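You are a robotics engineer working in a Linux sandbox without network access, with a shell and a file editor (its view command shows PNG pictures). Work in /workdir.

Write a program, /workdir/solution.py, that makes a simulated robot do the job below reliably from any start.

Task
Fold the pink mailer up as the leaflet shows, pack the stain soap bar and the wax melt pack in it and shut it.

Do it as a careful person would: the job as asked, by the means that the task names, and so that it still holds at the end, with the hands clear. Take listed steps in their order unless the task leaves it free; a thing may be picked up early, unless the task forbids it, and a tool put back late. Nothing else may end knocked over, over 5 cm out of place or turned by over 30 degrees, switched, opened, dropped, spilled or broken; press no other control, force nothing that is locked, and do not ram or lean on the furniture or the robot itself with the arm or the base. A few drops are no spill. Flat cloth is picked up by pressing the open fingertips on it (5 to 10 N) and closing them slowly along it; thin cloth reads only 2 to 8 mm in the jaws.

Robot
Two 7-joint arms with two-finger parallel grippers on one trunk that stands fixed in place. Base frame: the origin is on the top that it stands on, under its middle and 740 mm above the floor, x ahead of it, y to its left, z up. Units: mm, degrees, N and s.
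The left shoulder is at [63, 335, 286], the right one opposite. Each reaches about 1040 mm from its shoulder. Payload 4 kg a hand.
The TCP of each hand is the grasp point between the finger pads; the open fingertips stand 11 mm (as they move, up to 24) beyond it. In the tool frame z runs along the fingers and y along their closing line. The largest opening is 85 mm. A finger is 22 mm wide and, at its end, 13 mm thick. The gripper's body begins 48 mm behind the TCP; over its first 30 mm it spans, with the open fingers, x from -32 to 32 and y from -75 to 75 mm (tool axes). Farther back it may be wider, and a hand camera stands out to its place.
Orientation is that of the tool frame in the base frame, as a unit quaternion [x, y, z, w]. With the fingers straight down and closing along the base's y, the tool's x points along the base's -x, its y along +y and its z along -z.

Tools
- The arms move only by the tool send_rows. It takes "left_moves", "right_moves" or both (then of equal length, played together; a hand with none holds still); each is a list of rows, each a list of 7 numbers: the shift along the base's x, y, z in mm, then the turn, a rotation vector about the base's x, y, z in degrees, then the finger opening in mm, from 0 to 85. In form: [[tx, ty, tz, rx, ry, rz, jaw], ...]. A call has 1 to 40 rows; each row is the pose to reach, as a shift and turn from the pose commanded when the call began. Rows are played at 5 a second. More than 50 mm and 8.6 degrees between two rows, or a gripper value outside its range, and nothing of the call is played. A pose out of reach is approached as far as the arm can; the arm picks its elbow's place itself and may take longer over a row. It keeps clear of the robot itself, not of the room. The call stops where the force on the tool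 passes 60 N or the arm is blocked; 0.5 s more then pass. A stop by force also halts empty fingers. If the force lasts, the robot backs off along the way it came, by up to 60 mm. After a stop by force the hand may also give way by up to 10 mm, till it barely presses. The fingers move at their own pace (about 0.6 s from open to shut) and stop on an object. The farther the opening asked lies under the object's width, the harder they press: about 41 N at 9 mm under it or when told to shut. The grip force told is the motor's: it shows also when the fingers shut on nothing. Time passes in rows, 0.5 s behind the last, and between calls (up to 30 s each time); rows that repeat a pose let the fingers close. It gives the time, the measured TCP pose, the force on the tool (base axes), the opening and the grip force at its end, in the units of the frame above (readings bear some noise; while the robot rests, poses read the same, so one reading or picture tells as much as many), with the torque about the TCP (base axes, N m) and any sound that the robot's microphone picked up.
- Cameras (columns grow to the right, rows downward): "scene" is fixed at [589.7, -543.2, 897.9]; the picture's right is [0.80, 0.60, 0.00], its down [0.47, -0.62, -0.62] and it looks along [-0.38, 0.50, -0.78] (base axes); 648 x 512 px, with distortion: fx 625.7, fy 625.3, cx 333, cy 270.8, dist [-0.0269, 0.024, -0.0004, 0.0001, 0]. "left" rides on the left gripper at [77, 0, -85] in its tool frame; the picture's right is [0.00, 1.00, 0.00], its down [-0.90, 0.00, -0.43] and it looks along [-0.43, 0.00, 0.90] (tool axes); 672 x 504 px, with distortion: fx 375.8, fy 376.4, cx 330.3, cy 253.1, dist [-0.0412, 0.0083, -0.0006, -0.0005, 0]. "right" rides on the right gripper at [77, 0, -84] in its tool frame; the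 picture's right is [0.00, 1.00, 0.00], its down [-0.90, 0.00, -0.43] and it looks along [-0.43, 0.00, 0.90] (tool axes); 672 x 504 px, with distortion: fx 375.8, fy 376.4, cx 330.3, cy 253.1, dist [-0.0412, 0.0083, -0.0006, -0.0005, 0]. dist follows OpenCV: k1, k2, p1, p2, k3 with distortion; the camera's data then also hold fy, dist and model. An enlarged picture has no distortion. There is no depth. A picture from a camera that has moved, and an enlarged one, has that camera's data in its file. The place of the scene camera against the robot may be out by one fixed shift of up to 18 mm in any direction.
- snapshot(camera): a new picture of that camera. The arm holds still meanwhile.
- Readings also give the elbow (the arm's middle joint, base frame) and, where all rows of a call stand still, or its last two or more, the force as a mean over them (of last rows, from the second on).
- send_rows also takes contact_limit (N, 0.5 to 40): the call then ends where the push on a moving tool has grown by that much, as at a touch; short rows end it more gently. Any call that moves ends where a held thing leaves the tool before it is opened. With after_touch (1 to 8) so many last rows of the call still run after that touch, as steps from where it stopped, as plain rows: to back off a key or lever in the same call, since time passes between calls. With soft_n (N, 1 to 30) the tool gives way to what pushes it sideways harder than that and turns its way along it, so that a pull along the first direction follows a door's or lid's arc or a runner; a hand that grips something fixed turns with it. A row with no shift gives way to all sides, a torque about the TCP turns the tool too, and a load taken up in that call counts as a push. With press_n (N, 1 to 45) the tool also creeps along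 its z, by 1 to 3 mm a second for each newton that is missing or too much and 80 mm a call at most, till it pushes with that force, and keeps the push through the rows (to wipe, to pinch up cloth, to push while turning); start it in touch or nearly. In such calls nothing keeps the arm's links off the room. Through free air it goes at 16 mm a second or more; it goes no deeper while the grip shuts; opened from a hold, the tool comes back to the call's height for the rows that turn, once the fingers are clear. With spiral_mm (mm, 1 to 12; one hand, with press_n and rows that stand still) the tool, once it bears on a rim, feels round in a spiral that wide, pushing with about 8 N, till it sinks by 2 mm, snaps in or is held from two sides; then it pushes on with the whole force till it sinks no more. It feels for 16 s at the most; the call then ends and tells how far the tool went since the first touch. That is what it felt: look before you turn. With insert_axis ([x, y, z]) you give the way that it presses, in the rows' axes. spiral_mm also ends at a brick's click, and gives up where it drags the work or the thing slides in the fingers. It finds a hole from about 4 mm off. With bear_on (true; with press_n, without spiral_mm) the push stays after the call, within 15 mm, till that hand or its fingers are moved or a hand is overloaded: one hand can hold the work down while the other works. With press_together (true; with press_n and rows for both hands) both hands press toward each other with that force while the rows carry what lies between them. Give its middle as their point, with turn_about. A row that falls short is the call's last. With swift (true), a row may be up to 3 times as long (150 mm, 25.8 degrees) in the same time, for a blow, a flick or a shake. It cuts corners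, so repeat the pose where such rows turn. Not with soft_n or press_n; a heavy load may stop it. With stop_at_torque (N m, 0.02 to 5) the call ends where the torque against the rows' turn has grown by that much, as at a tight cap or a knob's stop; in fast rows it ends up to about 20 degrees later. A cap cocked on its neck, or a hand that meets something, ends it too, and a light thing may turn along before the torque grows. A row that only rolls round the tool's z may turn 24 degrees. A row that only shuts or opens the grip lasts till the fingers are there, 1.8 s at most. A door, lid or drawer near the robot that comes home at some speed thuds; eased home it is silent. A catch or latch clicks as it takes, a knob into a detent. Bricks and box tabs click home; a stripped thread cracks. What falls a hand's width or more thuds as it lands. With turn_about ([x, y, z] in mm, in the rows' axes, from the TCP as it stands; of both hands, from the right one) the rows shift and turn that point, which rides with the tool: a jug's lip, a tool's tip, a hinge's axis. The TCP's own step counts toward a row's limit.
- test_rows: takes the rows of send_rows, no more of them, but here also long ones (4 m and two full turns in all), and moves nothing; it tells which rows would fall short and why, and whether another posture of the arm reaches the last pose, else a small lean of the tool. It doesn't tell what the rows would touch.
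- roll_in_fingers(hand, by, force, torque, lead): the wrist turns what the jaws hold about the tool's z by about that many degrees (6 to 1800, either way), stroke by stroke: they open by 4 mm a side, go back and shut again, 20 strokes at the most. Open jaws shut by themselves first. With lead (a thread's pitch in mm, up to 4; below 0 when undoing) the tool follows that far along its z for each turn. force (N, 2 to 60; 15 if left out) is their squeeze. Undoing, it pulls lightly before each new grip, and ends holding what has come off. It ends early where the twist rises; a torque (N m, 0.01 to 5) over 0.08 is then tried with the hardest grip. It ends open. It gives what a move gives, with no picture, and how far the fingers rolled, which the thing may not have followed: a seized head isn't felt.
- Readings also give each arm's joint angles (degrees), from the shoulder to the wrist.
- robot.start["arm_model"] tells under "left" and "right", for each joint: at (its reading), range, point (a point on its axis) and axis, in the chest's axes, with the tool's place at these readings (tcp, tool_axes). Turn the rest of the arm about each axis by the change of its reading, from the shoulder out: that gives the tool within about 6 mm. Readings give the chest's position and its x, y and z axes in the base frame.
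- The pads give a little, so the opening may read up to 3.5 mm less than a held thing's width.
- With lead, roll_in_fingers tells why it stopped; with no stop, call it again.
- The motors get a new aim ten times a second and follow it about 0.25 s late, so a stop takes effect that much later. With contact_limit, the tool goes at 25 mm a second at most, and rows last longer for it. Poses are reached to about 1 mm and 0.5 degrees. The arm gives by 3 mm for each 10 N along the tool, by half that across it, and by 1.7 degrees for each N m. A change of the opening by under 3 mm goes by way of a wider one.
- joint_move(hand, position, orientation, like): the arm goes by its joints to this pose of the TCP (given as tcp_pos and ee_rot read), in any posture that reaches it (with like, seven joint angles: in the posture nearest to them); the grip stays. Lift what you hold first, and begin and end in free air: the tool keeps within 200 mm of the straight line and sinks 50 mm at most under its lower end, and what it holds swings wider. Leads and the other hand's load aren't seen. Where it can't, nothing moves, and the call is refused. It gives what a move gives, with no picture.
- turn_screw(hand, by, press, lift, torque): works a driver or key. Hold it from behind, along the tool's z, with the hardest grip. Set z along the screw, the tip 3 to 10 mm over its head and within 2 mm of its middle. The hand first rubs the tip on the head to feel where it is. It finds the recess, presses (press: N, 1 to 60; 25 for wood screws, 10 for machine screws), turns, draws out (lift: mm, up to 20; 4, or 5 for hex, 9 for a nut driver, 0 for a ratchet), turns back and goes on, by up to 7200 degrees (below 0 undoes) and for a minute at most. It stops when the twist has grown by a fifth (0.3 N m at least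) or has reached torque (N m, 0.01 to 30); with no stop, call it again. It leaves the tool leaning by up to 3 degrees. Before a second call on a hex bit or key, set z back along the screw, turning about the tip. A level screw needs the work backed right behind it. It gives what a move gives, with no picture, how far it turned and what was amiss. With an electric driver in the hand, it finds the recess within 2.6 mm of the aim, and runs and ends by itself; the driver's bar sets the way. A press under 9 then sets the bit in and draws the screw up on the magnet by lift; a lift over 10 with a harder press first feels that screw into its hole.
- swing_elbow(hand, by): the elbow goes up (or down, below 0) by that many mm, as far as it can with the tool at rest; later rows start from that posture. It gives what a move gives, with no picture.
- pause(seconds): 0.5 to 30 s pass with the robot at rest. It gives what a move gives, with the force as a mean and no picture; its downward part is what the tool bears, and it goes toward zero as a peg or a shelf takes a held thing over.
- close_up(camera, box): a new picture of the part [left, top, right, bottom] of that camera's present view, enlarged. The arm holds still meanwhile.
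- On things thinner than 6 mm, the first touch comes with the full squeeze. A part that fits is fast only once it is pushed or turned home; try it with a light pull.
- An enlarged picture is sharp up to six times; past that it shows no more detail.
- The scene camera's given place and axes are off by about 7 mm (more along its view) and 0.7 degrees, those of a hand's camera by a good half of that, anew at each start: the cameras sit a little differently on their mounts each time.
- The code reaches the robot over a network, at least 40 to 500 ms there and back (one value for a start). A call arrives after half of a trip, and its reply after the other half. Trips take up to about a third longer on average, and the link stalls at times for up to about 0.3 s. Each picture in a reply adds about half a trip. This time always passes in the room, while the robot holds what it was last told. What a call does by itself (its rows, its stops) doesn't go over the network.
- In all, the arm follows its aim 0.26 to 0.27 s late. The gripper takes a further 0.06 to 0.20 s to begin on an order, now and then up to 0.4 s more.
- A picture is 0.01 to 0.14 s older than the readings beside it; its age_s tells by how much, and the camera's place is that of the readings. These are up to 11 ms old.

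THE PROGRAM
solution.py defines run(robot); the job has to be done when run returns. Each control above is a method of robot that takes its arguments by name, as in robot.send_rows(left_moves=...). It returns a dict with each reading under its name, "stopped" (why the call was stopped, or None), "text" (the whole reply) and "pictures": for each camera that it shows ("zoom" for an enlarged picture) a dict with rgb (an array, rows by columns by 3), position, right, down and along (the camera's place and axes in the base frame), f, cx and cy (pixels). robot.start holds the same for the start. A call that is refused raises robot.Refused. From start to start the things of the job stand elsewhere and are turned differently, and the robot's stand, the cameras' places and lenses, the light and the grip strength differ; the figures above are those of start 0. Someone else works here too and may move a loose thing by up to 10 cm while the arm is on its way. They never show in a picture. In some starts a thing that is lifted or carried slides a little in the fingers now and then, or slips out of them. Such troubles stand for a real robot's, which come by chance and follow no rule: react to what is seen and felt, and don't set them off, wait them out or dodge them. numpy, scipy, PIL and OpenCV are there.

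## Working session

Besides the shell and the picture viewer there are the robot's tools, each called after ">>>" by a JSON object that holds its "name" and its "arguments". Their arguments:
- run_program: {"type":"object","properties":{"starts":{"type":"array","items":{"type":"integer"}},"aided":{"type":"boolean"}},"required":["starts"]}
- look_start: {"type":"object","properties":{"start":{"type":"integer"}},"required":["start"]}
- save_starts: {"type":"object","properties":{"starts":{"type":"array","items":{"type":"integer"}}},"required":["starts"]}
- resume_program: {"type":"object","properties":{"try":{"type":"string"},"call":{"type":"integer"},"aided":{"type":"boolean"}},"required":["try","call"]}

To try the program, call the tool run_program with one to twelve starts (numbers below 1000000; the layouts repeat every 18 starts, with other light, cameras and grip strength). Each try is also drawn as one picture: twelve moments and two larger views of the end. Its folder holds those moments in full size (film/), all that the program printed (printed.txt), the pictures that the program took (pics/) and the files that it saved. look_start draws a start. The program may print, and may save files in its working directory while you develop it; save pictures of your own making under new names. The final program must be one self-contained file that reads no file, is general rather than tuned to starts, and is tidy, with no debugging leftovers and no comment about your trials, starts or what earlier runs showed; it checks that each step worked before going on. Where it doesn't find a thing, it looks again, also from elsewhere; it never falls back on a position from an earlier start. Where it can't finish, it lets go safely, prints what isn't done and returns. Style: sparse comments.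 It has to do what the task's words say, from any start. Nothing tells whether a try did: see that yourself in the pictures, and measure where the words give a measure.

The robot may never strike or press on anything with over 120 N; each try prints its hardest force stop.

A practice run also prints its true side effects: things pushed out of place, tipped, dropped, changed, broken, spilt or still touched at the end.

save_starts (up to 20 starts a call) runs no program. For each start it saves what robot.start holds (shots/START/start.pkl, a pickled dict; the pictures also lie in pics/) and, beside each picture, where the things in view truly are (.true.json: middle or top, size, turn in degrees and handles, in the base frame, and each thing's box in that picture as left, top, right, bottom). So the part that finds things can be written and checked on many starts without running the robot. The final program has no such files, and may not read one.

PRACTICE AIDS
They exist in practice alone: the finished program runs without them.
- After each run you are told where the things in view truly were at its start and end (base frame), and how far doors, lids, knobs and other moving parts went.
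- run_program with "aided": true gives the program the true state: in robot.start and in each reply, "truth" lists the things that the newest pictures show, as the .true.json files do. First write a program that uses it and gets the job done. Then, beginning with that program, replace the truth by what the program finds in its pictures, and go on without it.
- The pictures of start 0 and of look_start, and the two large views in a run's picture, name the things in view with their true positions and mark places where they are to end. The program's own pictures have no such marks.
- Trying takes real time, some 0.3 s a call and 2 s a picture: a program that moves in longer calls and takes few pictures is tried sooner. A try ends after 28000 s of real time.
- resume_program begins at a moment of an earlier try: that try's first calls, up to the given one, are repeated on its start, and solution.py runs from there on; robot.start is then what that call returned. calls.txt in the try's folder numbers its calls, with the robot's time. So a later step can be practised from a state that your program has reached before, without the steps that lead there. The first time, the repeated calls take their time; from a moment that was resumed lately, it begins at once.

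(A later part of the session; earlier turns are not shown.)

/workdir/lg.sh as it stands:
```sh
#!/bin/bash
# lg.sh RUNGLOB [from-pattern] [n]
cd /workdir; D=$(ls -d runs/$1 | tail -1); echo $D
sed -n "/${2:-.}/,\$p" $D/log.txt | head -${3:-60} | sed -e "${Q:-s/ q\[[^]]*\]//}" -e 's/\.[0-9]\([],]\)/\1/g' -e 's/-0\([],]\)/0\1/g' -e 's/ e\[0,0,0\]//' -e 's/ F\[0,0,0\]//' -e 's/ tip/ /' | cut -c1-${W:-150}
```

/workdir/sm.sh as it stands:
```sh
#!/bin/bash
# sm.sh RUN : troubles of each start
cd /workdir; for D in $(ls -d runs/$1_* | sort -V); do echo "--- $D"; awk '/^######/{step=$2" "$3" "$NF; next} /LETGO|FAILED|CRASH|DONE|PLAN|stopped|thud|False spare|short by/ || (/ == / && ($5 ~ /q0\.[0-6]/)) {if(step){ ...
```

>>> {"name": "run_program", "arguments": {"starts": [18,39,23,28,48,43,37,31,34], "aided": true}}

```text
start 18: the program ran to its end; ended at 903 s after 517 calls; force stops 0; side effects: none; picture: runs/086_start18/film.png
truly, at the start (base frame, mm): pink mailer middle [222.0, -108.0, 2.0], turned 119.0 degrees; stain soap bar middle [91.0, 199.0, 10.0], turned 8.0 degrees; pink mailer inside top [218.0, -110.0, 3.0], turned 119.0 degrees; wax melt pack middle [199.0, -401.0, 10.0], turned 131.0 degrees; pink mailer left front ear middle [358.0, -171.0, 2.0], turned to -0.0 degrees (shut 90.0, open 0.0); pink mailer front wall middle [301.0, -65.0, 2.0], turned to 0.0 degrees (shut 90.0, open 0.0); pink mailer left outer wall middle [284.0, -222.0, 2.0], turned to -0.0 degrees (shut 90.0, open 0.0); pink mailer left wall top middle [301.0, -253.0, 2.0], turned to 0.0 degrees (shut 90.0, open 0.0); pink mailer left inner wall middle [318.0, -283.0, 2.0], turned to 0.0 degrees (shut 90.0, open 0.0); pink mailer right front ear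 middle [241.0, 41.0, 2.0], turned to -0.0 degrees (shut 90.0, open 0.0); pink mailer left back ear middle [202.0, -257.0, 2.0], turned to 0.0 degrees (shut 90.0, open 0.0); pink mailer right outer wall middle [159.0, 6.0, 2.0], turned to -0.0 degrees (shut 90.0, open 0.0); pink mailer back wall middle [142.0, -152.0, 2.0], turned to -0.0 degrees (shut 90.0, open 0.0)
truly, at the end (base frame, mm): pink mailer middle [291.0, -15.0, 2.0], turned 92.0 degrees; stain soap bar middle [288.0, 28.0, 13.0], turned 4.0 degrees; pink mailer left wall top middle [295.0, -110.0, 64.0], turned to 93.4 degrees (shut 90.0, open 0.0); pink mailer right wall top middle [287.0, 80.0, 64.0], turned to 93.7 degrees (shut 90.0, open 0.0); pink mailer right front ear middle [322.0, 81.0, 34.0], turned to 89.5 degrees (shut 90.0, open 0.0); pink mailer left front ear middle [330.0, -109.0, 34.0], turned to 89.5 degrees (shut 90.0, open 0.0); pink mailer left outer wall middle [295.0, -114.0, 33.0], turned to 89.6 degrees (shut 90.0, open 0.0); pink mailer left lid wing middle [294.0, -102.0, 39.0], turned to 89.0 degrees (shut 90.0, open 0.0); pink mailer right outer wall middle [287.0, 83.0, 33.0], turned to 89.6 degrees (shut 90.0, open 0.0); pink mailer left inner wall middle [295.0, -106.0, 33.0], turned to 85.9 degrees (shut 90.0, open 0.0); pink mailer right lid wing middle [287.0, 72.0, 39.0], turned to 89.0 degrees (shut 90.0, open 0.0); pink mailer right inner wall middle [287.0, 76.0, 33.0], turned to 85.7 degrees (shut 90.0, open 0.0); pink mailer lid middle [291.0, -15.0, 62.0], turned to 91.1 degrees (shut 90.0, open 0.0); pink mailer front wall middle [352.0, -13.0, 33.0], turned to 85.1 degrees (shut 90.0, open 0.0); pink mailer tuck flap middle [347.0, -13.0, 32.0], turned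 to 88.4 degrees (shut 90.0, open 0.0); pink mailer back wall middle [233.0, -18.0, 33.0], turned to 91.2 degrees (shut 90.0, open 0.0)
truly, parts that move: pink mailer left front ear turns from 90 (shut) to 0 (open) degrees: -0 at the start, -8.2 to 172 on the way, 89.5 at the end; pink mailer front wall turns from 90 (shut) to 0 (open) degrees: 0 at the start, -0.4 to 142.2 on the way, 85.1 at the end; pink mailer left outer wall turns from 90 (shut) to 0 (open) degrees: -0 at the start, -2.7 to 90.4 on the way, 89.6 at the end; pink mailer left wall top turns from 90 (shut) to 0 (open) degrees: 0 at the start, -3.7 to 94.2 on the way, 93.4 at the end; pink mailer left inner wall turns from 90 (shut) to 0 (open) degrees: 0 at the start, -15.3 to 109.2 on the way, 85.9 at the end; pink mailer right front ear turns from 90 (shut) to 0 (open) degrees: -0 at the start, -8.2 to 132.8 on the way, 89.5 at the end; pink mailer left back ear turns from 90 (shut) to 0 (open) degrees: 0 at the start, -12.6 to 172 on the way, 89.5 at the end; pink mailer right outer wall turns from 90 (shut) to 0 (open) degrees: -0 at the start, -0.1 to 90.4 on the way, 89.6 at the end
DONE 517 903 cpu 164

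start 39: the program ran to its end; ended at 948 s after 501 calls; force stops 0; side effects: none; picture: runs/086_start39/film.png
truly, at the start (base frame, mm): pink mailer middle [207.0, 242.0, 2.0], turned 71.0 degrees; stain soap bar middle [213.0, 535.0, 10.0], turned 166.0 degrees; pink mailer inside top [203.0, 243.0, 3.0], turned 71.0 degrees; wax melt pack middle [90.0, -93.0, 10.0], turned -126.0 degrees; pink mailer left front ear middle [253.0, 98.0, 2.0], turned to -0.0 degrees (shut 90.0, open 0.0); pink mailer front wall middle [293.0, 213.0, 2.0], turned to 0.0 degrees (shut 90.0, open 0.0); pink mailer left wall top middle [155.0, 85.0, 2.0], turned to 0.0 degrees (shut 90.0, open 0.0); pink mailer left inner wall middle [144.0, 53.0, 2.0], turned to 0.0 degrees (shut 90.0, open 0.0); pink mailer left outer wall middle [166.0, 118.0, 2.0], turned to -0.0 degrees (shut 90.0, open 0.0); pink mailer right inner wall middle [271.0, 430.0, 2.0], turned to 0.0 degrees (shut 90.0, open 0.0); pink mailer right wall top middle [260.0, 398.0, 2.0], turned to 0.0 degrees (shut 90.0, open 0.0); pink mailer right front ear middle [330.0, 328.0, 2.0], turned to -0.0 degrees (shut 90.0, open 0.0); pink mailer left back ear middle [84.0, 155.0, 2.0], turned to 0.0 degrees (shut 90.0, open 0.0); pink mailer right outer wall middle [249.0, 365.0, 2.0], turned to -0.0 degrees (shut 90.0, open 0.0)
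truly, at the end (base frame, mm): pink mailer middle [301.0, -26.0, 2.0], turned 90.0 degrees; stain soap bar middle [299.0, 16.0, 13.0], turned -177.0 degrees; pink mailer left wall top middle [301.0, -121.0, 64.0], turned to 92.9 degrees (shut 90.0, open 0.0); pink mailer right wall top middle [301.0, 70.0, 64.0], turned to 93.5 degrees (shut 90.0, open 0.0); pink mailer left front ear middle [336.0, -121.0, 34.0], turned to 89.5 degrees (shut 90.0, open 0.0); pink mailer right front ear middle [337.0, 69.0, 34.0], turned to 89.5 degrees (shut 90.0, open 0.0); pink mailer left outer wall middle [301.0, -124.0, 33.0], turned to 89.6 degrees (shut 90.0, open 0.0); pink mailer left lid wing middle [300.0, -113.0, 39.0], turned to 89.0 degrees (shut 90.0, open 0.0); pink mailer left inner wall middle [301.0, -117.0, 33.0], turned to 86.4 degrees (shut 90.0, open 0.0); pink mailer right outer wall middle [301.0, 73.0, 33.0], turned to 89.6 degrees (shut 90.0, open 0.0); pink mailer right lid wing middle [301.0, 62.0, 39.0], turned to 89.0 degrees (shut 90.0, open 0.0); pink mailer right inner wall middle [301.0, 66.0, 33.0], turned to 85.8 degrees (shut 90.0, open 0.0); pink mailer lid middle [301.0, -26.0, 62.0], turned to 91.1 degrees (shut 90.0, open 0.0); pink mailer front wall middle [363.0, -26.0, 33.0], turned to 85.0 degrees (shut 90.0, open 0.0); pink mailer tuck flap middle [357.0, -26.0, 32.0], turned to 88.4 degrees (shut 90.0, open 0.0); pink mailer back wall middle [243.0, -25.0, 33.0], turned to 91.2 degrees (shut 90.0, open 0.0)
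truly, parts that move: pink mailer left front ear turns from 90 (shut) to 0 (open) degrees: -0 at the start, -8.6 to 172 on the way, 89.5 at the end; pink mailer front wall turns from 90 (shut) to 0 (open) degrees: 0 at the start, -1 to 142.4 on the way, 85 at the end; pink mailer left wall top turns from 90 (shut) to 0 (open) degrees: 0 at the start, -3.3 to 97.4 on the way, 92.9 at the end; pink mailer left inner wall turns from 90 (shut) to 0 (open) degrees: 0 at the start, -4.3 to 110 on the way, 86.4 at the end; pink mailer left outer wall turns from 90 (shut) to 0 (open) degrees: -0 at the start, -0.2 to 90.4 on the way, 89.6 at the end; pink mailer right inner wall turns from 90 (shut) to 0 (open) degrees: 0 at the start, -17.7 to 107.7 on the way, 85.8 at the end; pink mailer right wall top turns from 90 (shut) to 0 (open) degrees: 0 at the start, -3.5 to 97.9 on the way, 93.5 at the end; pink mailer right front ear turns from 90 (shut) to 0 (open) degrees: -0 at the start, -8.6 to 132.4 on the way, 89.5 at the end
DONE 501 947 cpu 167

start 23: the program ran to its end; ended at 855 s after 519 calls; force stops 0; side effects: none; picture: runs/086_start23/film.png
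truly, at the start (base frame, mm): pink mailer middle [212.0, 4.0, 2.0], turned 62.0 degrees; stain soap bar middle [188.0, 330.0, 10.0], turned 162.0 degrees; pink mailer inside top [208.0, 6.0, 3.0], turned 62.0 degrees; wax melt pack middle [214.0, -266.0, 10.0], turned 76.0 degrees; pink mailer front wall middle [291.0, -38.0, 2.0], turned to 0.0 degrees (shut 90.0, open 0.0); pink mailer right inner wall middle [305.0, 180.0, 2.0], turned to 0.0 degrees (shut 90.0, open 0.0); pink mailer left front ear middle [234.0, -145.0, 2.0], turned to -0.0 degrees (shut 90.0, open 0.0); pink mailer right wall top middle [289.0, 150.0, 2.0], turned to 0.0 degrees (shut 90.0, open 0.0); pink mailer right front ear middle [347.0, 70.0, 2.0], turned to -0.0 degrees (shut 90.0, open 0.0); pink mailer right outer wall middle [272.0, 119.0, 2.0], turned to -0.0 degrees (shut 90.0, open 0.0); pink mailer right back ear middle [190.0, 153.0, 2.0], turned to 0.0 degrees (shut 90.0, open 0.0); pink mailer left outer wall middle [151.0, -111.0, 2.0], turned to -0.0 degrees (shut 90.0, open 0.0); pink mailer left wall top middle [135.0, -141.0, 2.0], turned to 0.0 degrees (shut 90.0, open 0.0); pink mailer left inner wall middle [118.0, -172.0, 2.0], turned to 0.0 degrees (shut 90.0, open 0.0)
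truly, at the end (base frame, mm): pink mailer middle [296.0, -14.0, 2.0], turned 92.0 degrees; stain soap bar middle [293.0, 27.0, 13.0], turned -176.0 degrees; pink mailer left wall top middle [299.0, -109.0, 64.0], turned to 93.3 degrees (shut 90.0, open 0.0); pink mailer right wall top middle [292.0, 81.0, 64.0], turned to 93.7 degrees (shut 90.0, open 0.0); pink mailer left front ear middle [335.0, -107.0, 34.0], turned to 89.5 degrees (shut 90.0, open 0.0); pink mailer right front ear middle [327.0, 83.0, 34.0], turned to 89.5 degrees (shut 90.0, open 0.0); pink mailer left outer wall middle [300.0, -112.0, 33.0], turned to 89.6 degrees (shut 90.0, open 0.0); pink mailer left lid wing middle [299.0, -101.0, 39.0], turned to 89.0 degrees (shut 90.0, open 0.0); pink mailer right outer wall middle [292.0, 85.0, 33.0], turned to 89.6 degrees (shut 90.0, open 0.0); pink mailer left inner wall middle [299.0, -105.0, 33.0], turned to 86.0 degrees (shut 90.0, open 0.0); pink mailer right lid wing middle [292.0, 74.0, 39.0], turned to 89.0 degrees (shut 90.0, open 0.0); pink mailer right inner wall middle [292.0, 78.0, 33.0], turned to 85.6 degrees (shut 90.0, open 0.0); pink mailer lid middle [295.0, -14.0, 62.0], turned to 91.1 degrees (shut 90.0, open 0.0); pink mailer front wall middle [357.0, -11.0, 33.0], turned to 85.0 degrees (shut 90.0, open 0.0); pink mailer tuck flap middle [352.0, -11.0, 32.0], turned to 88.4 degrees (shut 90.0, open 0.0); pink mailer back wall middle [237.0, -16.0, 33.0], turned to 91.2 degrees (shut 90.0, open 0.0)
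truly, parts that move: pink mailer front wall turns from 90 (shut) to 0 (open) degrees: 0 at the start, -0.5 to 142.4 on the way, 85 at the end; pink mailer right inner wall turns from 90 (shut) to 0 (open) degrees: 0 at the start, 0 to 110 on the way, 85.6 at the end; pink mailer left front ear turns from 90 (shut) to 0 (open) degrees: -0 at the start, -8.6 to 172 on the way, 89.5 at the end; pink mailer right wall top turns from 90 (shut) to 0 (open) degrees: 0 at the start, -3.6 to 94.8 on the way, 93.7 at the end; pink mailer right front ear turns from 90 (shut) to 0 (open) degrees: -0 at the start, -8.6 to 134.2 on the way, 89.5 at the end; pink mailer right outer wall turns from 90 (shut) to 0 (open) degrees: -0 at the start, -0.1 to 90.4 on the way, 89.6 at the end; pink mailer right back ear turns from 90 (shut) to 0 (open) degrees: 0 at the start, -11.7 to 134 on the way, 89.5 at the end; pink mailer left outer wall turns from 90 (shut) to 0 (open) degrees: -0 at the start, -1.3 to 90.4 on the way, 89.6 at the end
DONE 519 855 cpu 158

start 28: the program ran to its end; ended at 835 s after 494 calls; force stops 0; side effects: none; picture: runs/086_start28/film.png
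truly, at the start (base frame, mm): pink mailer middle [214.0, 93.0, 2.0], turned 112.0 degrees; stain soap bar middle [166.0, 394.0, 10.0], turned -157.0 degrees; pink mailer inside top [210.0, 92.0, 3.0], turned 112.0 degrees; wax melt pack middle [89.0, -202.0, 10.0], turned -3.0 degrees; pink mailer left front ear middle [343.0, 15.0, 2.0], turned to -0.0 degrees (shut 90.0, open 0.0); pink mailer front wall middle [298.0, 128.0, 2.0], turned to 0.0 degrees (shut 90.0, open 0.0); pink mailer left outer wall middle [264.0, -27.0, 2.0], turned to -0.0 degrees (shut 90.0, open 0.0); pink mailer left wall top middle [277.0, -59.0, 2.0], turned to 0.0 degrees (shut 90.0, open 0.0); pink mailer left inner wall middle [290.0, -91.0, 2.0], turned to 0.0 degrees (shut 90.0, open 0.0); pink mailer right front ear middle [250.0, 239.0, 2.0], turned to -0.0 degrees (shut 90.0, open 0.0); pink mailer left back ear middle [178.0, -53.0, 2.0], turned to 0.0 degrees (shut 90.0, open 0.0); pink mailer back wall middle [130.0, 59.0, 2.0], turned to -0.0 degrees (shut 90.0, open 0.0); pink mailer right outer wall middle [165.0, 213.0, 2.0], turned to -0.0 degrees (shut 90.0, open 0.0); pink mailer right wall top middle [151.0, 246.0, 2.0], turned to 0.0 degrees (shut 90.0, open 0.0); pink mailer right back ear middle [85.0, 171.0, 2.0], turned to 0.0 degrees (shut 90.0, open 0.0); pink mailer left lid wing middle [90.0, -77.0, 2.0], turned to 0.0 degrees (shut 90.0, open 0.0)
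truly, at the end (base frame, mm): pink mailer middle [295.0, -23.0, 2.0], turned 94.0 degrees; stain soap bar middle [292.0, 22.0, 13.0], turned -174.0 degrees; pink mailer left wall top middle [301.0, -118.0, 64.0], turned to 93.6 degrees (shut 90.0, open 0.0); pink mailer right wall top middle [289.0, 72.0, 64.0], turned to 93.7 degrees (shut 90.0, open 0.0); pink mailer right front ear middle [324.0, 74.0, 34.0], turned to 89.5 degrees (shut 90.0, open 0.0); pink mailer left front ear middle [337.0, -116.0, 34.0], turned to 89.5 degrees (shut 90.0, open 0.0); pink mailer left outer wall middle [302.0, -121.0, 33.0], turned to 89.6 degrees (shut 90.0, open 0.0); pink mailer left lid wing middle [300.0, -110.0, 39.0], turned to 89.0 degrees (shut 90.0, open 0.0); pink mailer right outer wall middle [289.0, 75.0, 33.0], turned to 89.6 degrees (shut 90.0, open 0.0); pink mailer right lid wing middle [289.0, 64.0, 39.0], turned to 89.0 degrees (shut 90.0, open 0.0); pink mailer left inner wall middle [301.0, -114.0, 33.0], turned to 85.8 degrees (shut 90.0, open 0.0); pink mailer right inner wall middle [289.0, 68.0, 33.0], turned to 85.7 degrees (shut 90.0, open 0.0); pink mailer lid middle [295.0, -23.0, 62.0], turned to 91.1 degrees (shut 90.0, open 0.0); pink mailer front wall middle [357.0, -19.0, 33.0], turned to 85.0 degrees (shut 90.0, open 0.0); pink mailer tuck flap middle [351.0, -19.0, 32.0], turned to 88.4 degrees (shut 90.0, open 0.0); pink mailer back wall middle [237.0, -27.0, 33.0], turned to 91.2 degrees (shut 90.0, open 0.0)
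truly, parts that move: pink mailer left front ear turns from 90 (shut) to 0 (open) degrees: -0 at the start, -8 to 172 on the way, 89.5 at the end; pink mailer front wall turns from 90 (shut) to 0 (open) degrees: 0 at the start, -0.8 to 142.1 on the way, 85 at the end; pink mailer left outer wall turns from 90 (shut) to 0 (open) degrees: -0 at the start, -0.3 to 90.4 on the way, 89.6 at the end; pink mailer left wall top turns from 90 (shut) to 0 (open) degrees: 0 at the start, -4.1 to 96.7 on the way, 93.6 at the end; pink mailer left inner wall turns from 90 (shut) to 0 (open) degrees: 0 at the start, 0 to 110.1 on the way, 85.8 at the end; pink mailer right front ear turns from 90 (shut) to 0 (open) degrees: -0 at the start, -8 to 132.6 on the way, 89.5 at the end; pink mailer left back ear turns from 90 (shut) to 0 (open) degrees: 0 at the start, -11.6 to 171.8 on the way, 89.5 at the end; pink mailer back wall turns from 90 (shut) to 0 (open) degrees: -0 at the start, -1.5 to 143.1 on the way, 91.2 at the end
DONE 494 834 cpu 157

start 48: the program ran to its end; ended at 834 s after 523 calls; force stops 0; side effects: gift box on the floor; picture: runs/086_start48/film.png
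truly, at the start (base frame, mm): pink mailer middle [192.0, -179.0, 2.0], turned 73.0 degrees; stain soap bar middle [110.0, 158.0, 10.0], turned 162.0 degrees; pink mailer inside top [189.0, -178.0, 3.0], turned 73.0 degrees; wax melt pack middle [33.0, -548.0, 10.0], turned 13.0 degrees; pink mailer right front ear middle [312.0, -89.0, 2.0], turned to -0.0 degrees (shut 90.0, open 0.0); pink mailer left front ear middle [243.0, -321.0, 2.0], turned to -0.0 degrees (shut 90.0, open 0.0); pink mailer right inner wall middle [249.0, 12.0, 2.0], turned to 0.0 degrees (shut 90.0, open 0.0); pink mailer right wall top middle [239.0, -21.0, 2.0], turned to 0.0 degrees (shut 90.0, open 0.0); pink mailer right outer wall middle [230.0, -55.0, 2.0], turned to -0.0 degrees (shut 90.0, open 0.0); pink mailer front wall middle [279.0, -205.0, 2.0], turned to 0.0 degrees (shut 90.0, open 0.0); pink mailer left inner wall middle [136.0, -370.0, 2.0], turned to 0.0 degrees (shut 90.0, open 0.0); pink mailer left wall top middle [146.0, -337.0, 2.0], turned to 0.0 degrees (shut 90.0, open 0.0); pink mailer left outer wall middle [155.0, -304.0, 2.0], turned to -0.0 degrees (shut 90.0, open 0.0)
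truly, at the end (base frame, mm): pink mailer middle [381.0, -27.0, -738.0], turned -156.0 degrees
truly, parts that move: pink mailer right front ear turns from 90 (shut) to 0 (open) degrees: -0 at the start, -4.2 to 131.7 on the way, 89.5 at the end; pink mailer left front ear turns from 90 (shut) to 0 (open) degrees: -0 at the start, -4.1 to 172 on the way, 89.5 at the end; pink mailer right inner wall turns from 90 (shut) to 0 (open) degrees: 0 at the start, -0.4 to 109.8 on the way, 85.8 at the end; pink mailer right wall top turns from 90 (shut) to 0 (open) degrees: 0 at the start, -3.7 to 100.6 on the way, 93.6 at the end; pink mailer right outer wall turns from 90 (shut) to 0 (open) degrees: -0 at the start, -0.6 to 90.4 on the way, 89.8 at the end; pink mailer front wall turns from 90 (shut) to 0 (open) degrees: 0 at the start, -0.9 to 139.2 on the way, 85.1 at the end; pink mailer left inner wall turns from 90 (shut) to 0 (open) degrees: 0 at the start, 0 to 109.4 on the way, 96.9 at the end; pink mailer left wall top turns from 90 (shut) to 0 (open) degrees: 0 at the start, -3.6 to 94.8 on the way, 82.4 at the end
Not done from folding the wings and the tuck flap on: the pink mailer was not recognised.

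start 43: the program ran to its end; ended at 847 s after 464 calls; force stops 0; side effects: none; picture: runs/086_start43/film.png
truly, at the start (base frame, mm): pink mailer middle [45.0, 167.0, 2.0], turned -93.0 degrees; stain soap bar middle [143.0, -221.0, 10.0], turned -158.0 degrees; pink mailer inside top [49.0, 167.0, 3.0], turned -93.0 degrees; wax melt pack middle [239.0, 470.0, 10.0], turned -9.0 degrees; pink mailer tuck flap middle [310.0, 154.0, 2.0], turned to -0.0 degrees (shut 90.0, open 0.0); leaflet middle [435.0, 266.0, 133.0], turned -88.0 degrees; pink mailer right lid wing middle [220.0, 48.0, 2.0], turned to 0.0 degrees (shut 90.0, open 0.0); pink mailer lid middle [225.0, 158.0, 2.0], turned to -0.0 degrees (shut 90.0, open 0.0); pink mailer right back ear middle [128.0, 42.0, 2.0], turned to 0.0 degrees (shut 90.0, open 0.0); pink mailer left lid wing middle [231.0, 268.0, 2.0], turned to 0.0 degrees (shut 90.0, open 0.0); pink mailer back wall middle [136.0, 163.0, 2.0], turned to -0.0 degrees (shut 90.0, open 0.0); pen pot middle [530.0, 750.0, 49.0], turned -82.0 degrees; pink mailer left back ear middle [141.0, 284.0, 2.0], turned to 0.0 degrees (shut 90.0, open 0.0); pink mailer right outer wall middle [39.0, 37.0, 2.0], turned to -0.0 degrees (shut 90.0, open 0.0); pink mailer right wall top middle [37.0, 2.0, 2.0], turned to 0.0 degrees (shut 90.0, open 0.0); pink mailer right inner wall middle [35.0, -32.0, 2.0], turned to 0.0 degrees (shut 90.0, open 0.0)
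truly, at the end (base frame, mm): pink mailer middle [301.0, -237.0, 2.0], turned 102.0 degrees; stain soap bar middle [542.0, -305.0, 10.0], turned 55.0 degrees; pink mailer inside top [297.0, -238.0, 3.0], turned 102.0 degrees; wax melt pack middle [239.0, 470.0, 10.0], turned -9.0 degrees; pink mailer left lid wing middle [230.0, -364.0, 117.0], turned to -0.2 degrees (shut 90.0, open 0.0); pink mailer tuck flap middle [181.0, -262.0, 197.0], turned to 0.0 degrees (shut 90.0, open 0.0); pink mailer left front ear middle [370.0, -335.0, 37.0], turned to 53.4 degrees (shut 90.0, open 0.0); pink mailer left back ear middle [276.0, -355.0, 37.0], turned to 53.2 degrees (shut 90.0, open 0.0); pink mailer lid middle [207.0, -256.0, 116.0], turned to -0.9 degrees (shut 90.0, open 0.0); pink mailer left inner wall middle [341.0, -431.0, 9.0], turned to 1.2 degrees (shut 90.0, open 0.0); pink mailer left wall top middle [334.0, -398.0, 5.0], turned to 1.1 degrees (shut 90.0, open 0.0); pink mailer left outer wall middle [327.0, -364.0, 3.0], turned to 3.2 degrees (shut 90.0, open 0.0); pink mailer front wall middle [368.0, -223.0, 31.0], turned to 72.4 degrees (shut 90.0, open 0.0); pink mailer back wall middle [234.0, -251.0, 32.0], turned to 72.9 degrees (shut 90.0, open 0.0); pink mailer right lid wing middle [184.0, -148.0, 117.0], turned to -0.2 degrees (shut 90.0, open 0.0); pink mailer right inner wall middle [277.0, -125.0, 69.0], turned to 63.5 degrees (shut 90.0, open 0.0)
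truly, parts that move: pink mailer tuck flap turns from 90 (shut) to 0 (open) degrees: -0 at the start, -0 to 0.1 on the way, 0 at the end; pink mailer right lid wing turns from 90 (shut) to 0 (open) degrees: 0 at the start, -0.2 to 0.6 on the way, -0.2 at the end; pink mailer lid turns from 90 (shut) to 0 (open) degrees: -0 at the start, -0.9 to 5.4 on the way, -0.9 at the end; pink mailer right back ear turns from 90 (shut) to 0 (open) degrees: 0 at the start, -9.2 to 131.1 on the way, 71.4 at the end; pink mailer left lid wing turns from 90 (shut) to 0 (open) degrees: 0 at the start, -0.2 to 1.4 on the way, -0.2 at the end; pink mailer back wall turns from 90 (shut) to 0 (open) degrees: -0 at the start, -0.1 to 141.8 on the way, 72.9 at the end; pink mailer left back ear turns from 90 (shut) to 0 (open) degrees: 0 at the start, -9.2 to 133.8 on the way, 53.2 at the end; pink mailer right outer wall turns from 90 (shut) to 0 (open) degrees: -0 at the start, -0.2 to 90.4 on the way, 87.6 at the end
Not done from rolling the side walls on: there was no free way for the left hand.

start 37: the program ran to its end; ended at 462 s after 218 calls; force stops 0; side effects: gift box flap is still touched; picture: runs/086_start37/film.png
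truly, at the start (base frame, mm): pink mailer middle [183.0, -58.0, 2.0], turned -138.0 degrees; stain soap bar middle [220.0, -491.0, 10.0], turned 170.0 degrees; pink mailer inside top [185.0, -61.0, 3.0], turned -138.0 degrees; wax melt pack middle [11.0, 214.0, 10.0], turned -128.0 degrees; leaflet middle [537.0, -120.0, 133.0], turned -95.0 degrees; pink mailer left lid wing middle [385.0, -119.0, 2.0], turned to 0.0 degrees (shut 90.0, open 0.0); pink mailer left back ear middle [333.0, -44.0, 2.0], turned to 0.0 degrees (shut 90.0, open 0.0); pink mailer left inner wall middle [332.0, 75.0, 2.0], turned to 0.0 degrees (shut 90.0, open 0.0); pink mailer left wall top middle [306.0, 52.0, 2.0], turned to 0.0 degrees (shut 90.0, open 0.0); pink mailer left outer wall middle [280.0, 29.0, 2.0], turned to -0.0 degrees (shut 90.0, open 0.0); pink mailer lid middle [302.0, -192.0, 2.0], turned to -0.0 degrees (shut 90.0, open 0.0); pink mailer tuck flap middle [359.0, -256.0, 2.0], turned to -0.0 degrees (shut 90.0, open 0.0); pink mailer back wall middle [243.0, -126.0, 2.0], turned to -0.0 degrees (shut 90.0, open 0.0)
truly, at the end (base frame, mm): pink mailer middle [281.0, 183.0, 29.0], turned 112.0 degrees; pink mailer inside top [278.0, 182.0, 29.0], turned 112.0 degrees; wax melt pack middle [37.0, 484.0, 10.0], turned 94.0 degrees; pink mailer front wall middle [343.0, 208.0, 84.0], turned to 37.9 degrees (shut 90.0, open 0.0); pink mailer right front ear middle [295.0, 320.0, 84.0], turned to 3.3 degrees (shut 90.0, open 0.0); pink mailer right outer wall middle [232.0, 304.0, 29.0], turned to -1.4 degrees (shut 90.0, open 0.0); pink mailer left front ear middle [388.0, 96.0, 82.0], turned to 0.0 degrees (shut 90.0, open 0.0); pink mailer right wall top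 middle [219.0, 336.0, 29.0], turned to 0.2 degrees (shut 90.0, open 0.0); pink mailer back wall middle [204.0, 152.0, 9.0], turned to 38.8 degrees (shut 90.0, open 0.0); pink mailer left outer wall middle [331.0, 63.0, 29.0], turned to 0.2 degrees (shut 90.0, open 0.0); pink mailer left lid wing middle [165.0, 16.0, 26.0], turned to 0.6 degrees (shut 90.0, open 0.0); pink mailer right inner wall middle [206.0, 368.0, 28.0], turned to 0.0 degrees (shut 90.0, open 0.0); pink mailer right back ear middle [159.0, 264.0, 9.0], turned to 0.1 degrees (shut 90.0, open 0.0); pink mailer left back ear middle [252.0, 40.0, 8.0], turned to 0.1 degrees (shut 90.0, open 0.0); pink mailer left wall top middle [344.0, 31.0, 29.0], turned to 0.0 degrees (shut 90.0, open 0.0); pink mailer left inner wall middle [357.0, -1.0, 29.0], turned to 0.0 degrees (shut 90.0, open 0.0)
truly, parts that move: pink mailer left lid wing turns from 90 (shut) to 0 (open) degrees: 0 at the start, 0 to 0.6 on the way, 0.6 at the end; pink mailer left back ear turns from 90 (shut) to 0 (open) degrees: 0 at the start, 0 to 0.6 on the way, 0.1 at the end; pink mailer left inner wall turns from 90 (shut) to 0 (open) degrees: 0 at the start, 0 to 0 on the way, 0 at the end; pink mailer left wall top turns from 90 (shut) to 0 (open) degrees: 0 at the start, 0 to 0 on the way, 0 at the end; pink mailer left outer wall turns from 90 (shut) to 0 (open) degrees: -0 at the start, -0 to 1.8 on the way, 0.2 at the end; pink mailer lid turns from 90 (shut) to 0 (open) degrees: -0 at the start, -2.4 to 0.6 on the way, -1.5 at the end; pink mailer tuck flap turns from 90 (shut) to 0 (open) degrees: -0 at the start, -0 to -0 on the way, 0 at the end; pink mailer back wall turns from 90 (shut) to 0 (open) degrees: -0 at the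 start, -0 to 92.4 on the way, 38.8 at the end
Not done from raising the front and the back wall on: the card sprang back.

start 31: the program ran to its end; ended at 909 s after 531 calls; force stops 1, the hardest at 61 N; side effects: none; picture: runs/086_start31/film.png
truly, at the start (base frame, mm): pink mailer middle [203.0, -50.0, 2.0], turned 117.0 degrees; stain soap bar middle [173.0, 252.0, 10.0], turned -160.0 degrees; pink mailer inside top [200.0, -52.0, 3.0], turned 117.0 degrees; wax melt pack middle [187.0, -324.0, 10.0], turned -180.0 degrees; pink mailer front wall middle [284.0, -9.0, 2.0], turned to 0.0 degrees (shut 90.0, open 0.0); pink mailer right front ear middle [227.0, 99.0, 2.0], turned to -0.0 degrees (shut 90.0, open 0.0); pink mailer left front ear middle [338.0, -117.0, 2.0], turned to -0.0 degrees (shut 90.0, open 0.0); pink mailer left inner wall middle [294.0, -227.0, 2.0], turned to 0.0 degrees (shut 90.0, open 0.0); pink mailer left wall top middle [279.0, -196.0, 2.0], turned to 0.0 degrees (shut 90.0, open 0.0); pink mailer left outer wall middle [263.0, -165.0, 2.0], turned to -0.0 degrees (shut 90.0, open 0.0); pink mailer right outer wall middle [144.0, 66.0, 2.0], turned to -0.0 degrees (shut 90.0, open 0.0); pink mailer right wall top middle [128.0, 97.0, 2.0], turned to 0.0 degrees (shut 90.0, open 0.0); pink mailer right inner wall middle [112.0, 127.0, 2.0], turned to 0.0 degrees (shut 90.0, open 0.0); pink mailer left back ear middle [179.0, -198.0, 2.0], turned to 0.0 degrees (shut 90.0, open 0.0)
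truly, at the end (base frame, mm): pink mailer left wall top middle [297.0, -97.0, 64.0], turned to 93.3 degrees (shut 90.0, open 0.0); pink mailer right wall top middle [290.0, 94.0, 64.0], turned to 93.7 degrees (shut 90.0, open 0.0); pink mailer left outer wall middle [297.0, -100.0, 33.0], turned to 89.6 degrees (shut 90.0, open 0.0); pink mailer left front ear middle [331.0, -95.0, 32.0], turned to 89.5 degrees (shut 90.0, open 0.0); pink mailer left lid wing middle [297.0, -89.0, 39.0], turned to 89.0 degrees (shut 90.0, open 0.0); pink mailer right front ear middle [323.0, 95.0, 32.0], turned to 89.5 degrees (shut 90.0, open 0.0); pink mailer right outer wall middle [290.0, 97.0, 33.0], turned to 89.6 degrees (shut 90.0, open 0.0); pink mailer left inner wall middle [297.0, -93.0, 33.0], turned to 86.0 degrees (shut 90.0, open 0.0); pink mailer right lid wing middle [290.0, 86.0, 39.0], turned to 89.0 degrees (shut 90.0, open 0.0); pink mailer right inner wall middle [290.0, 90.0, 33.0], turned to 85.7 degrees (shut 90.0, open 0.0); pink mailer lid middle [293.0, -2.0, 62.0], turned to 91.1 degrees (shut 90.0, open 0.0); pink mailer front wall middle [353.0, 1.0, 33.0], turned to 89.1 degrees (shut 90.0, open 0.0); pink mailer tuck flap middle [350.0, 1.0, 32.0], turned to 88.5 degrees (shut 90.0, open 0.0); pink mailer back wall middle [235.0, -4.0, 33.0], turned to 91.2 degrees (shut 90.0, open 0.0)
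truly, parts that move: pink mailer front wall turns from 90 (shut) to 0 (open) degrees: 0 at the start, -0.7 to 142.3 on the way, 89.1 at the end; pink mailer right front ear turns from 90 (shut) to 0 (open) degrees: -0 at the start, -8.5 to 132.5 on the way, 89.5 at the end; pink mailer left front ear turns from 90 (shut) to 0 (open) degrees: -0 at the start, -8.4 to 172 on the way, 89.5 at the end; pink mailer left inner wall turns from 90 (shut) to 0 (open) degrees: 0 at the start, -9.1 to 110 on the way, 86 at the end; pink mailer left wall top turns from 90 (shut) to 0 (open) degrees: 0 at the start, -3.6 to 96.6 on the way, 93.3 at the end; pink mailer left outer wall turns from 90 (shut) to 0 (open) degrees: -0 at the start, -0.1 to 90.4 on the way, 89.6 at the end; pink mailer right outer wall turns from 90 (shut) to 0 (open) degrees: -0 at the start, -3.2 to 90.4 on the way, 89.6 at the end; pink mailer right wall top turns from 90 (shut) to 0 (open) degrees: 0 at the start, -3.7 to 95.2 on the way, 93.7 at the end
DONE 531 908 cpu 158

start 34: the program ran to its end; ended at 926 s after 518 calls; force stops 0; side effects: none; picture: runs/086_start34/film.png
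truly, at the start (base frame, mm): pink mailer middle [221.0, 38.0, 2.0], turned 129.0 degrees; stain soap bar middle [181.0, 335.0, 10.0], turned -14.0 degrees; pink mailer inside top [218.0, 35.0, 3.0], turned 129.0 degrees; wax melt pack middle [267.0, -240.0, 10.0], turned -178.0 degrees; pink mailer left front ear middle [367.0, -1.0, 2.0], turned to -0.0 degrees (shut 90.0, open 0.0); pink mailer left inner wall middle [346.0, -118.0, 2.0], turned to 0.0 degrees (shut 90.0, open 0.0); pink mailer left wall top middle [324.0, -91.0, 2.0], turned to 0.0 degrees (shut 90.0, open 0.0); pink mailer left outer wall middle [302.0, -64.0, 2.0], turned to -0.0 degrees (shut 90.0, open 0.0); pink mailer front wall middle [292.0, 94.0, 2.0], turned to 0.0 degrees (shut 90.0, open 0.0); pink mailer left back ear middle [227.0, -113.0, 2.0], turned to 0.0 degrees (shut 90.0, open 0.0); pink mailer back wall middle [150.0, -19.0, 2.0], turned to -0.0 degrees (shut 90.0, open 0.0); pink mailer left lid wing middle [150.0, -161.0, 2.0], turned to 0.0 degrees (shut 90.0, open 0.0); pink mailer right front ear middle [215.0, 188.0, 2.0], turned to -0.0 degrees (shut 90.0, open 0.0)
truly, at the end (base frame, mm): pink mailer middle [279.0, 10.0, 2.0], turned 91.0 degrees; pink mailer left wall top middle [280.0, -85.0, 64.0], turned to 93.4 degrees (shut 90.0, open 0.0); pink mailer right wall top middle [278.0, 105.0, 64.0], turned to 94.1 degrees (shut 90.0, open 0.0); pink mailer right front ear middle [311.0, 106.0, 32.0], turned to 89.5 degrees (shut 90.0, open 0.0); pink mailer left front ear middle [313.0, -85.0, 32.0], turned to 89.5 degrees (shut 90.0, open 0.0); pink mailer left outer wall middle [280.0, -88.0, 33.0], turned to 89.6 degrees (shut 90.0, open 0.0); pink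 mailer right outer wall middle [278.0, 109.0, 33.0], turned to 89.6 degrees (shut 90.0, open 0.0); pink mailer left lid wing middle [279.0, -77.0, 39.0], turned to 89.0 degrees (shut 90.0, open 0.0); pink mailer right lid wing middle [278.0, 98.0, 39.0], turned to 89.0 degrees (shut 90.0, open 0.0); pink mailer left inner wall middle [280.0, -81.0, 33.0], turned to 86.0 degrees (shut 90.0, open 0.0); pink mailer right inner wall middle [278.0, 102.0, 33.0], turned to 85.3 degrees (shut 90.0, open 0.0); pink mailer lid middle [279.0, 10.0, 62.0], turned to 91.1 degrees (shut 90.0, open 0.0); pink mailer front wall middle [338.0, 11.0, 33.0], turned to 89.1 degrees (shut 90.0, open 0.0); pink mailer tuck flap middle [335.0, 11.0, 32.0], turned to 88.5 degrees (shut 90.0, open 0.0); pink mailer back wall middle [221.0, 10.0, 33.0], turned to 91.2 degrees (shut 90.0, open 0.0)
truly, parts that move: pink mailer left front ear turns from 90 (shut) to 0 (open) degrees: -0 at the start, -8.1 to 172 on the way, 89.5 at the end; pink mailer left inner wall turns from 90 (shut) to 0 (open) degrees: 0 at the start, 0 to 110.3 on the way, 86 at the end; pink mailer left wall top turns from 90 (shut) to 0 (open) degrees: 0 at the start, -3.4 to 99.4 on the way, 93.4 at the end; pink mailer left outer wall turns from 90 (shut) to 0 (open) degrees: -0 at the start, -0.8 to 90.5 on the way, 89.6 at the end; pink mailer front wall turns from 90 (shut) to 0 (open) degrees: 0 at the start, -2.5 to 142.1 on the way, 89.1 at the end; pink mailer left back ear turns from 90 (shut) to 0 (open) degrees: 0 at the start, -11.7 to 172 on the way, 89.5 at the end; pink mailer back wall turns from 90 (shut) to 0 (open) degrees: -0 at the start, -0.6 to 143.2 on the way, 91.2 at the end; pink mailer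 left lid wing turns from 90 (shut) to 0 (open) degrees: 0 at the start, 0 to 103.9 on the way, 89 at the end
DONE 518 925 cpu 162
```

```bash
cd /workdir; N=12 ./sm.sh 086; for s in 18 31 34; do echo $s; sed -n '/## second_side/,$p' runs/086_start$s/log.txt | grep -E "######| F=[0-9]+( |$)" | sed -e 's/ q\[[^]]*\]//' -e 's/ e\[.*w[0-9.]*//' | cut -c1-90; done
```

```text
--- runs/086_start18
PLAN cpu 30 81 {tilt: (374, 109, 99, 6), walls: (300, 0, 90, 0), ears: (300, 0, 90, 0), sides: (300, 0, 90, 0), shut: (284, 12, 91, 21)}
pack wax 382
    stopped in row 2 (right hand): the held thing left the tool; the commanded pose is now the measured one
LETGO 390 the right hand was stopped (stopped in row 2 (right hand): the held thing left the tool; the command pack, pick, move, require
pack wax 403
  == #424 purple 290,-47,181 q0.53 s0.7 err7.3,-0.1 0.2 tilt0 
shut  480
DONE
--- runs/086_start23
PLAN cpu 31 79 {tilt: (374, 109, 99, 6), walls: (300, 0, 90, 0), ears: (300, 0, 90, 0), sides: (300, 0, 90, 0), shut: (284, 12, 91, 21)}
pack wax 405
  == #426 purple 293,-47,181 q0.69 s0.5 err-4.3,-1.7 0.3 tilt0 
shut  482
DONE
--- runs/086_start28
PLAN cpu 31 81 {tilt: (389, 97, 96, 6), walls: (300, 0, 90, 0), ears: (300, 0, 90, 0), sides: (300, 0, 90, 0), shut: (284, 12, 91, 21)}
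pack stain 358
    "stopped in row 7 (left hand): the force on the tool changed by as much as was asked; the commanded pose now lies on the rows line, as far along as the tool got"
shut  455
DONE
--- runs/086_start31
PLAN cpu 30 79 {tilt: (389, -95, 84, 7), walls: (300, 0, 90, 0), ears: (300, 0, 90, 0), sides: (300, 0, 90, 0), shut: (284, 12, 91, 21)}
second_side right 304
    stopped in row 13 (right hand): the force on the tool passed its limit at 61 N (the readings are from after the stop); the commanded pose is now the measured one
LETGO 354 the right hand was stopped (stopped in row 13 (right hand): the force on the tool passed its limit a second_side, lock_side, roll_side, move, require
shut  492
DONE
--- runs/086_start34
PLAN cpu 32 80 {tilt: (374, 109, 99, 6), walls: (300, 0, 90, 0), ears: (300, 0, 90, 0), sides: (300, 0, 90, 0), shut: (284, 12, 91, 21)}
second_side right 294
  == #340 pink 302,-39,90 q0.69 s0.6 err-22.2,0.2 0.8 tilt0 lo=63 lt=30/25 li=21/24
shut  480
DONE
--- runs/086_start37
PLAN cpu 32 115 {tilt: (301, 185, 114, 26), walls: (305, 204, 79, 0), ears: (285, 221, 74, 1), sides: (297, 210, 80, 0), shut: (285, 91, 91, 29)}
raise_back  198
FAILED the card sprang back
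LETGO 214 the card sprang back fold, fold
--- runs/086_start39
PLAN cpu 36 80 {tilt: (374, 109, 99, 6), walls: (300, 0, 90, 0), ears: (300, 0, 90, 0), sides: (300, 0, 90, 0), shut: (284, 12, 91, 21)}
shut  465
DONE
--- runs/086_start43
  == #80 purple 238,472,351 q0.68 s0.4 err-1.6,1.9 -0.3 tilt0 
PLAN cpu 31 114 {tilt: (318, -220, 56, 1), walls: (317, -233, 94, 0), ears: (307, -259, 94, 0), sides: (305, -246, 103, 0), shut: (273, -210, 102, 538)}
raise_front  97
    "right hand out of reach, approached as far as the arm can: row 17 (row 17: the arm would meet the robots body; short by 6.0 mm and 0.0 degrees)"
    "right hand out of reach, approached as far as the arm can: row 9 (row 9: the arm would meet the robots body; short by 4.0 mm and 0.0 degrees)"
    "right hand out of reach, approached as far as the arm can: row 1 (row 1: the arm would meet the robots body; short by 6.0 mm and 0.0 degrees)"
    "right hand out of reach, approached as far as the arm can: row 2 (row 2: the arm would meet the robots body; short by 4.0 mm and 0.0 degrees)"
    "right hand out of reach, approached as far as the arm can: row 1 (row 1: the arm would meet the robots body; short by 4.0 mm and 0.0 degrees)"
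    "right hand out of reach, approached as far as the arm can: row 2 (row 2: the arm would meet the robots body; short by 4.0 mm and 0.0 degrees)"
    "right hand out of reach, approached as far as the arm can: row 1 (row 1: the arm would meet the robots body; short by 4.0 mm and 0.0 degrees)"
   route r False spare -0 -69 56 rows 39 top 304 cpu 1.1
   route r False spare -0 -72 36 rows 49 top 302 cpu 1.1
--- runs/086_start48
PLAN cpu 30 78 {tilt: (302, 179, 113, 41), walls: (299, 0, 92, 0), ears: (299, 0, 92, 0), sides: (299, 0, 92, 0), shut: (287, 15, 92, 21)}
pack wax 423
    "stopped in row 7 (right hand): the force on the tool changed by as much as was asked; the commanded pose now lies on the rows line, as far along as the tool got"
bend_wing right 454
  == #463 pink 307,-25,92 q0.65 s0.5 err-1.7,-6.5 -0.0 tilt19 
  == #466 pink 310,-24,92 q0.61 s0.5 err-1.4,-10.1 -0.4 tilt21 
  == #469 pink 310,-24,91 q0.62 s0.5 err-1.4,-9.7 -1.1 tilt23 
  == #472 pink 310,-24,91 q0.57 s0.5 err-1.5,-10.3 -1.2 tilt23 
LETGO 475 a wing of the lid was not caught bend_wing, fold_wing, require
bend_wing right 483
  == #491 pink 303,-23,91 q0.64 s0.5 err-1.1,-5.2 -1.2 tilt17 
  == #494 pink 305,-23,92 q0.58 s0.5 err-1.4,-7.5 -0.3 tilt18 
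18
###### second_side ['right'] 292
  == #358 pink [295,-15,90] q0.96 s0.4 err[1.1,-0.3] -0.5 tilt0 F=92 B=88 lo=89/90
###### place_tray [] 358
###### pack stain soap bar 361
###### pack wax melt pack 382
###### pack wax melt pack 403
###### place_tray [] 424
###### bend_wing ['right'] 427
###### bend_wing ['left'] 448
###### bend_flap ['left'] 467
###### shut [] 480
31
###### second_side ['right'] 304
#308 t558 r tip[-53,-42,31] lfe=172 F=85
  == #361 pink [296,-5,90] q0.78 s0.4 err[-1.9,0.7] 0.2 tilt0 F=91 B=91 lo=54/43
###### second_side ['right'] 361
#362 t651 r tip[-107,-1,154] L=-0 F=91
  == #395 pink [296,-2,90] q0.93 s0.4 err[0.9,1.0] -0.1 tilt0 F=94 B=91 lo=89/90
###### place_tray [] 395
###### pack stain soap bar 398
###### pack wax melt pack 416
###### place_tray [] 438
###### bend_wing ['right'] 441
###### bend_wing ['left'] 460
###### bend_flap ['left'] 479
###### shut [] 492
#523 t891 r tip[-55,-1,65] L=91 T=88 F=89
34
###### second_side ['right'] 294
  == #368 pink [302,-17,89] q0.97 s0.4 err[0.3,0.3] 0.1 tilt0 F=90 B=85 lo=90/90
###### place_tray [] 368
###### pack stain soap bar 371
###### pack wax melt pack 389
###### place_tray [] 410
#413 t753 l tip[29,-59,21] F=91
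###### bend_wing ['right'] 428
###### bend_wing ['left'] 448
###### bend_flap ['left'] 467
###### shut [] 480
#509 t906 r tip[-55,-4,64] L=91 T=88 F=89
```

```bash
cd /workdir; W=160 ./lg.sh 086_start48 "## second_side" 300 | awk 'NR>38' | grep -v "route\|elbow" | sed -n '1,32p;62,92p'
```

```text
#367 t651 l [38,6,35] e[0,2,-14] w0.0 
#368 t654 l [93,1,80] w0.0 
#369 t655 l [93,1,70] e[0,0,7] F[0,1,16] w0.0 
#370 t656 l [92,1,70] e[0,0,7] F[1,2,23] w0.0 
  == #373 pink [296,-20,92] q0.98 s0.5 err[-1,0] -0.0 tilt0 lo=43/42 lt=22/25 li=28/23
#374 t659 r [-214,-1,60] w55.2 lo=42
#375 t662 r [-80,0,70] w55.5 lt=39 li=37 lo=86
#376 t666 r [-85,1,17] w33.6 li=71 lo=88 lt=84
#377 t669 r [-95,1,18] F[0,0,2] w9.0 li=109 lo=90 lt=71
#378 t671 r [-95,1,16] e[0,0,9] F[-3,3,27] w9.0 li=101 lt=79
   SOUND 379 heard: click, click
#379 t672 r [-95,0,13] e[0,0,11] F[-2,3,31] w9.0 lt=81
#380 t673 r [-95,1,8] w26.5 li=99
#381 t675 r [-96,1,85] w26.5 
  == #384 pink [297,-20,92] q0.95 s0.4 err[-1,0] -0.1 tilt0 lfe=87/90 lbe=88/90 lo=89/90 lt=94/80 li=90/99
#385 t678 r [-96,1,137] w26.5 
#387 t682 r [-98,1,80] F[0,-1,-1] w0.0 
#388 t684 r [-97,1,70] e[0,0,10] F[-1,4,28] w0.0 
#389 t685 r [-97,1,70] e[0,0,10] F[-2,4,34] w0.0 
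#390 t686 r [-97,1,70] e[1,-3,0] F[0,0,34] w0.0 li=97
#391 t688 l [94,2,134] e[1,0,-10] w0.0 
#392 t690 r [-97,1,129] e[-1,3,-14] w0.0 lt=82
#393 t692 l [189,-23,120] w0.0 
#394 t694 r [-191,-23,120] w0.0 
  == #397 pink [297,-20,92] q0.99 s0.4 err[0,0] -0.2 tilt0 F=83 B=89 lo=88/90
###### place_tray [] 397
  == #400 pink [297,-20,92] q0.99 s0.4 err[0,0] -0.2 tilt0 
###### pack stain soap bar 400
#401 t699 r [-407,6,87] w78.4 
#403 t702 r [-438,41,71] w78.4 
  == #404 green [271,-453,94] q0.98 s0.5 err[-2,0] 0.6 tilt0 
#405 t703 r [-435,41,55] w78.4 
#444 t762 r [32,3,104] w50.0 
#445 t763 r [30,3,39] w50.0 
#446 t765 r [31,3,21] e[0,0,7] F[0,0,1] w50.0 
    ["stopped in row 7 (right hand): the force on the tool changed by as much as was asked; the commanded pose now lies on the row's line, as far along as the t
#447 t766 r [31,2,23] w57.2 
#448 t768 r [30,3,123] w57.2 
  == #451 pink [297,-23,92] q0.98 s0.4 err[0,1] -0.0 tilt0 
  == #451 purple [290,7,182] q0.72 s0.5 err[7,1] 0.5 tilt0 
###### place_tray [] 451
  == #454 pink [297,-23,92] q0.98 s0.4 err[0,1] -0.0 tilt0 
###### bend_wing ['right'] 454
#455 t772 r [-154,-28,170] e[0,0,1] w0.0 
#456 t773 r [-191,-23,181] e[0,0,1] F[-1,0,0] w0.0 
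#457 t775 l [94,-33,80] w0.0 
#458 t776 l [94,-38,69] e[0,-4,7] F[0,-4,15] w0.0 
#459 t778 l [94,-42,66] e[-1,-8,5] F[1,-7,19] w0.0 
#460 t779 l [95,-50,62] e[0,-2,-4] F[0,-11,19] w0.0 
  == #463 pink [307,-25,92] q0.65 s0.5 err[-1,-6] -0.0 tilt19 
  == #466 pink [310,-24,92] q0.61 s0.5 err[-1,-10] -0.4 tilt21 
  == #469 pink [310,-24,91] q0.62 s0.5 err[-1,-9] -1.1 tilt23 
  == #472 pink [310,-24,91] q0.57 s0.5 err[-1,-10] -1.2 tilt23 
#473 t788 r [-126,38,181] e[0,0,2] F[-3,0,4] w50.7 L=4
#474 t789 r [-125,33,150] e[0,-5,6] F[-2,-4,11] w51.8 lw=10 L=32
#475 t791 r [-126,20,147] e[2,-4,6] F[0,-5,12] w0.0 lw=8
LETGO 475 a wing of the lid was not caught ['bend_wing', 'fold_wing', 'require']
#476 t792 l [94,-33,71] e[0,7,0] F[0,-1,7] w0.0 
#477 t793 l [104,-47,102] e[0,10,-3] F[0,1,0] w0.0 
#478 t794 r [-126,16,146] e[0,1,1] F[0,0,1] w0.0 
#480 t796 r [-135,38,183] w0.0 lw=1 L=15
  == #483 pink [296,-22,92] q0.93 s0.4 err[-1,0] 0.1 tilt0 lw=-5/1
###### bend_wing ['right'] 483
```

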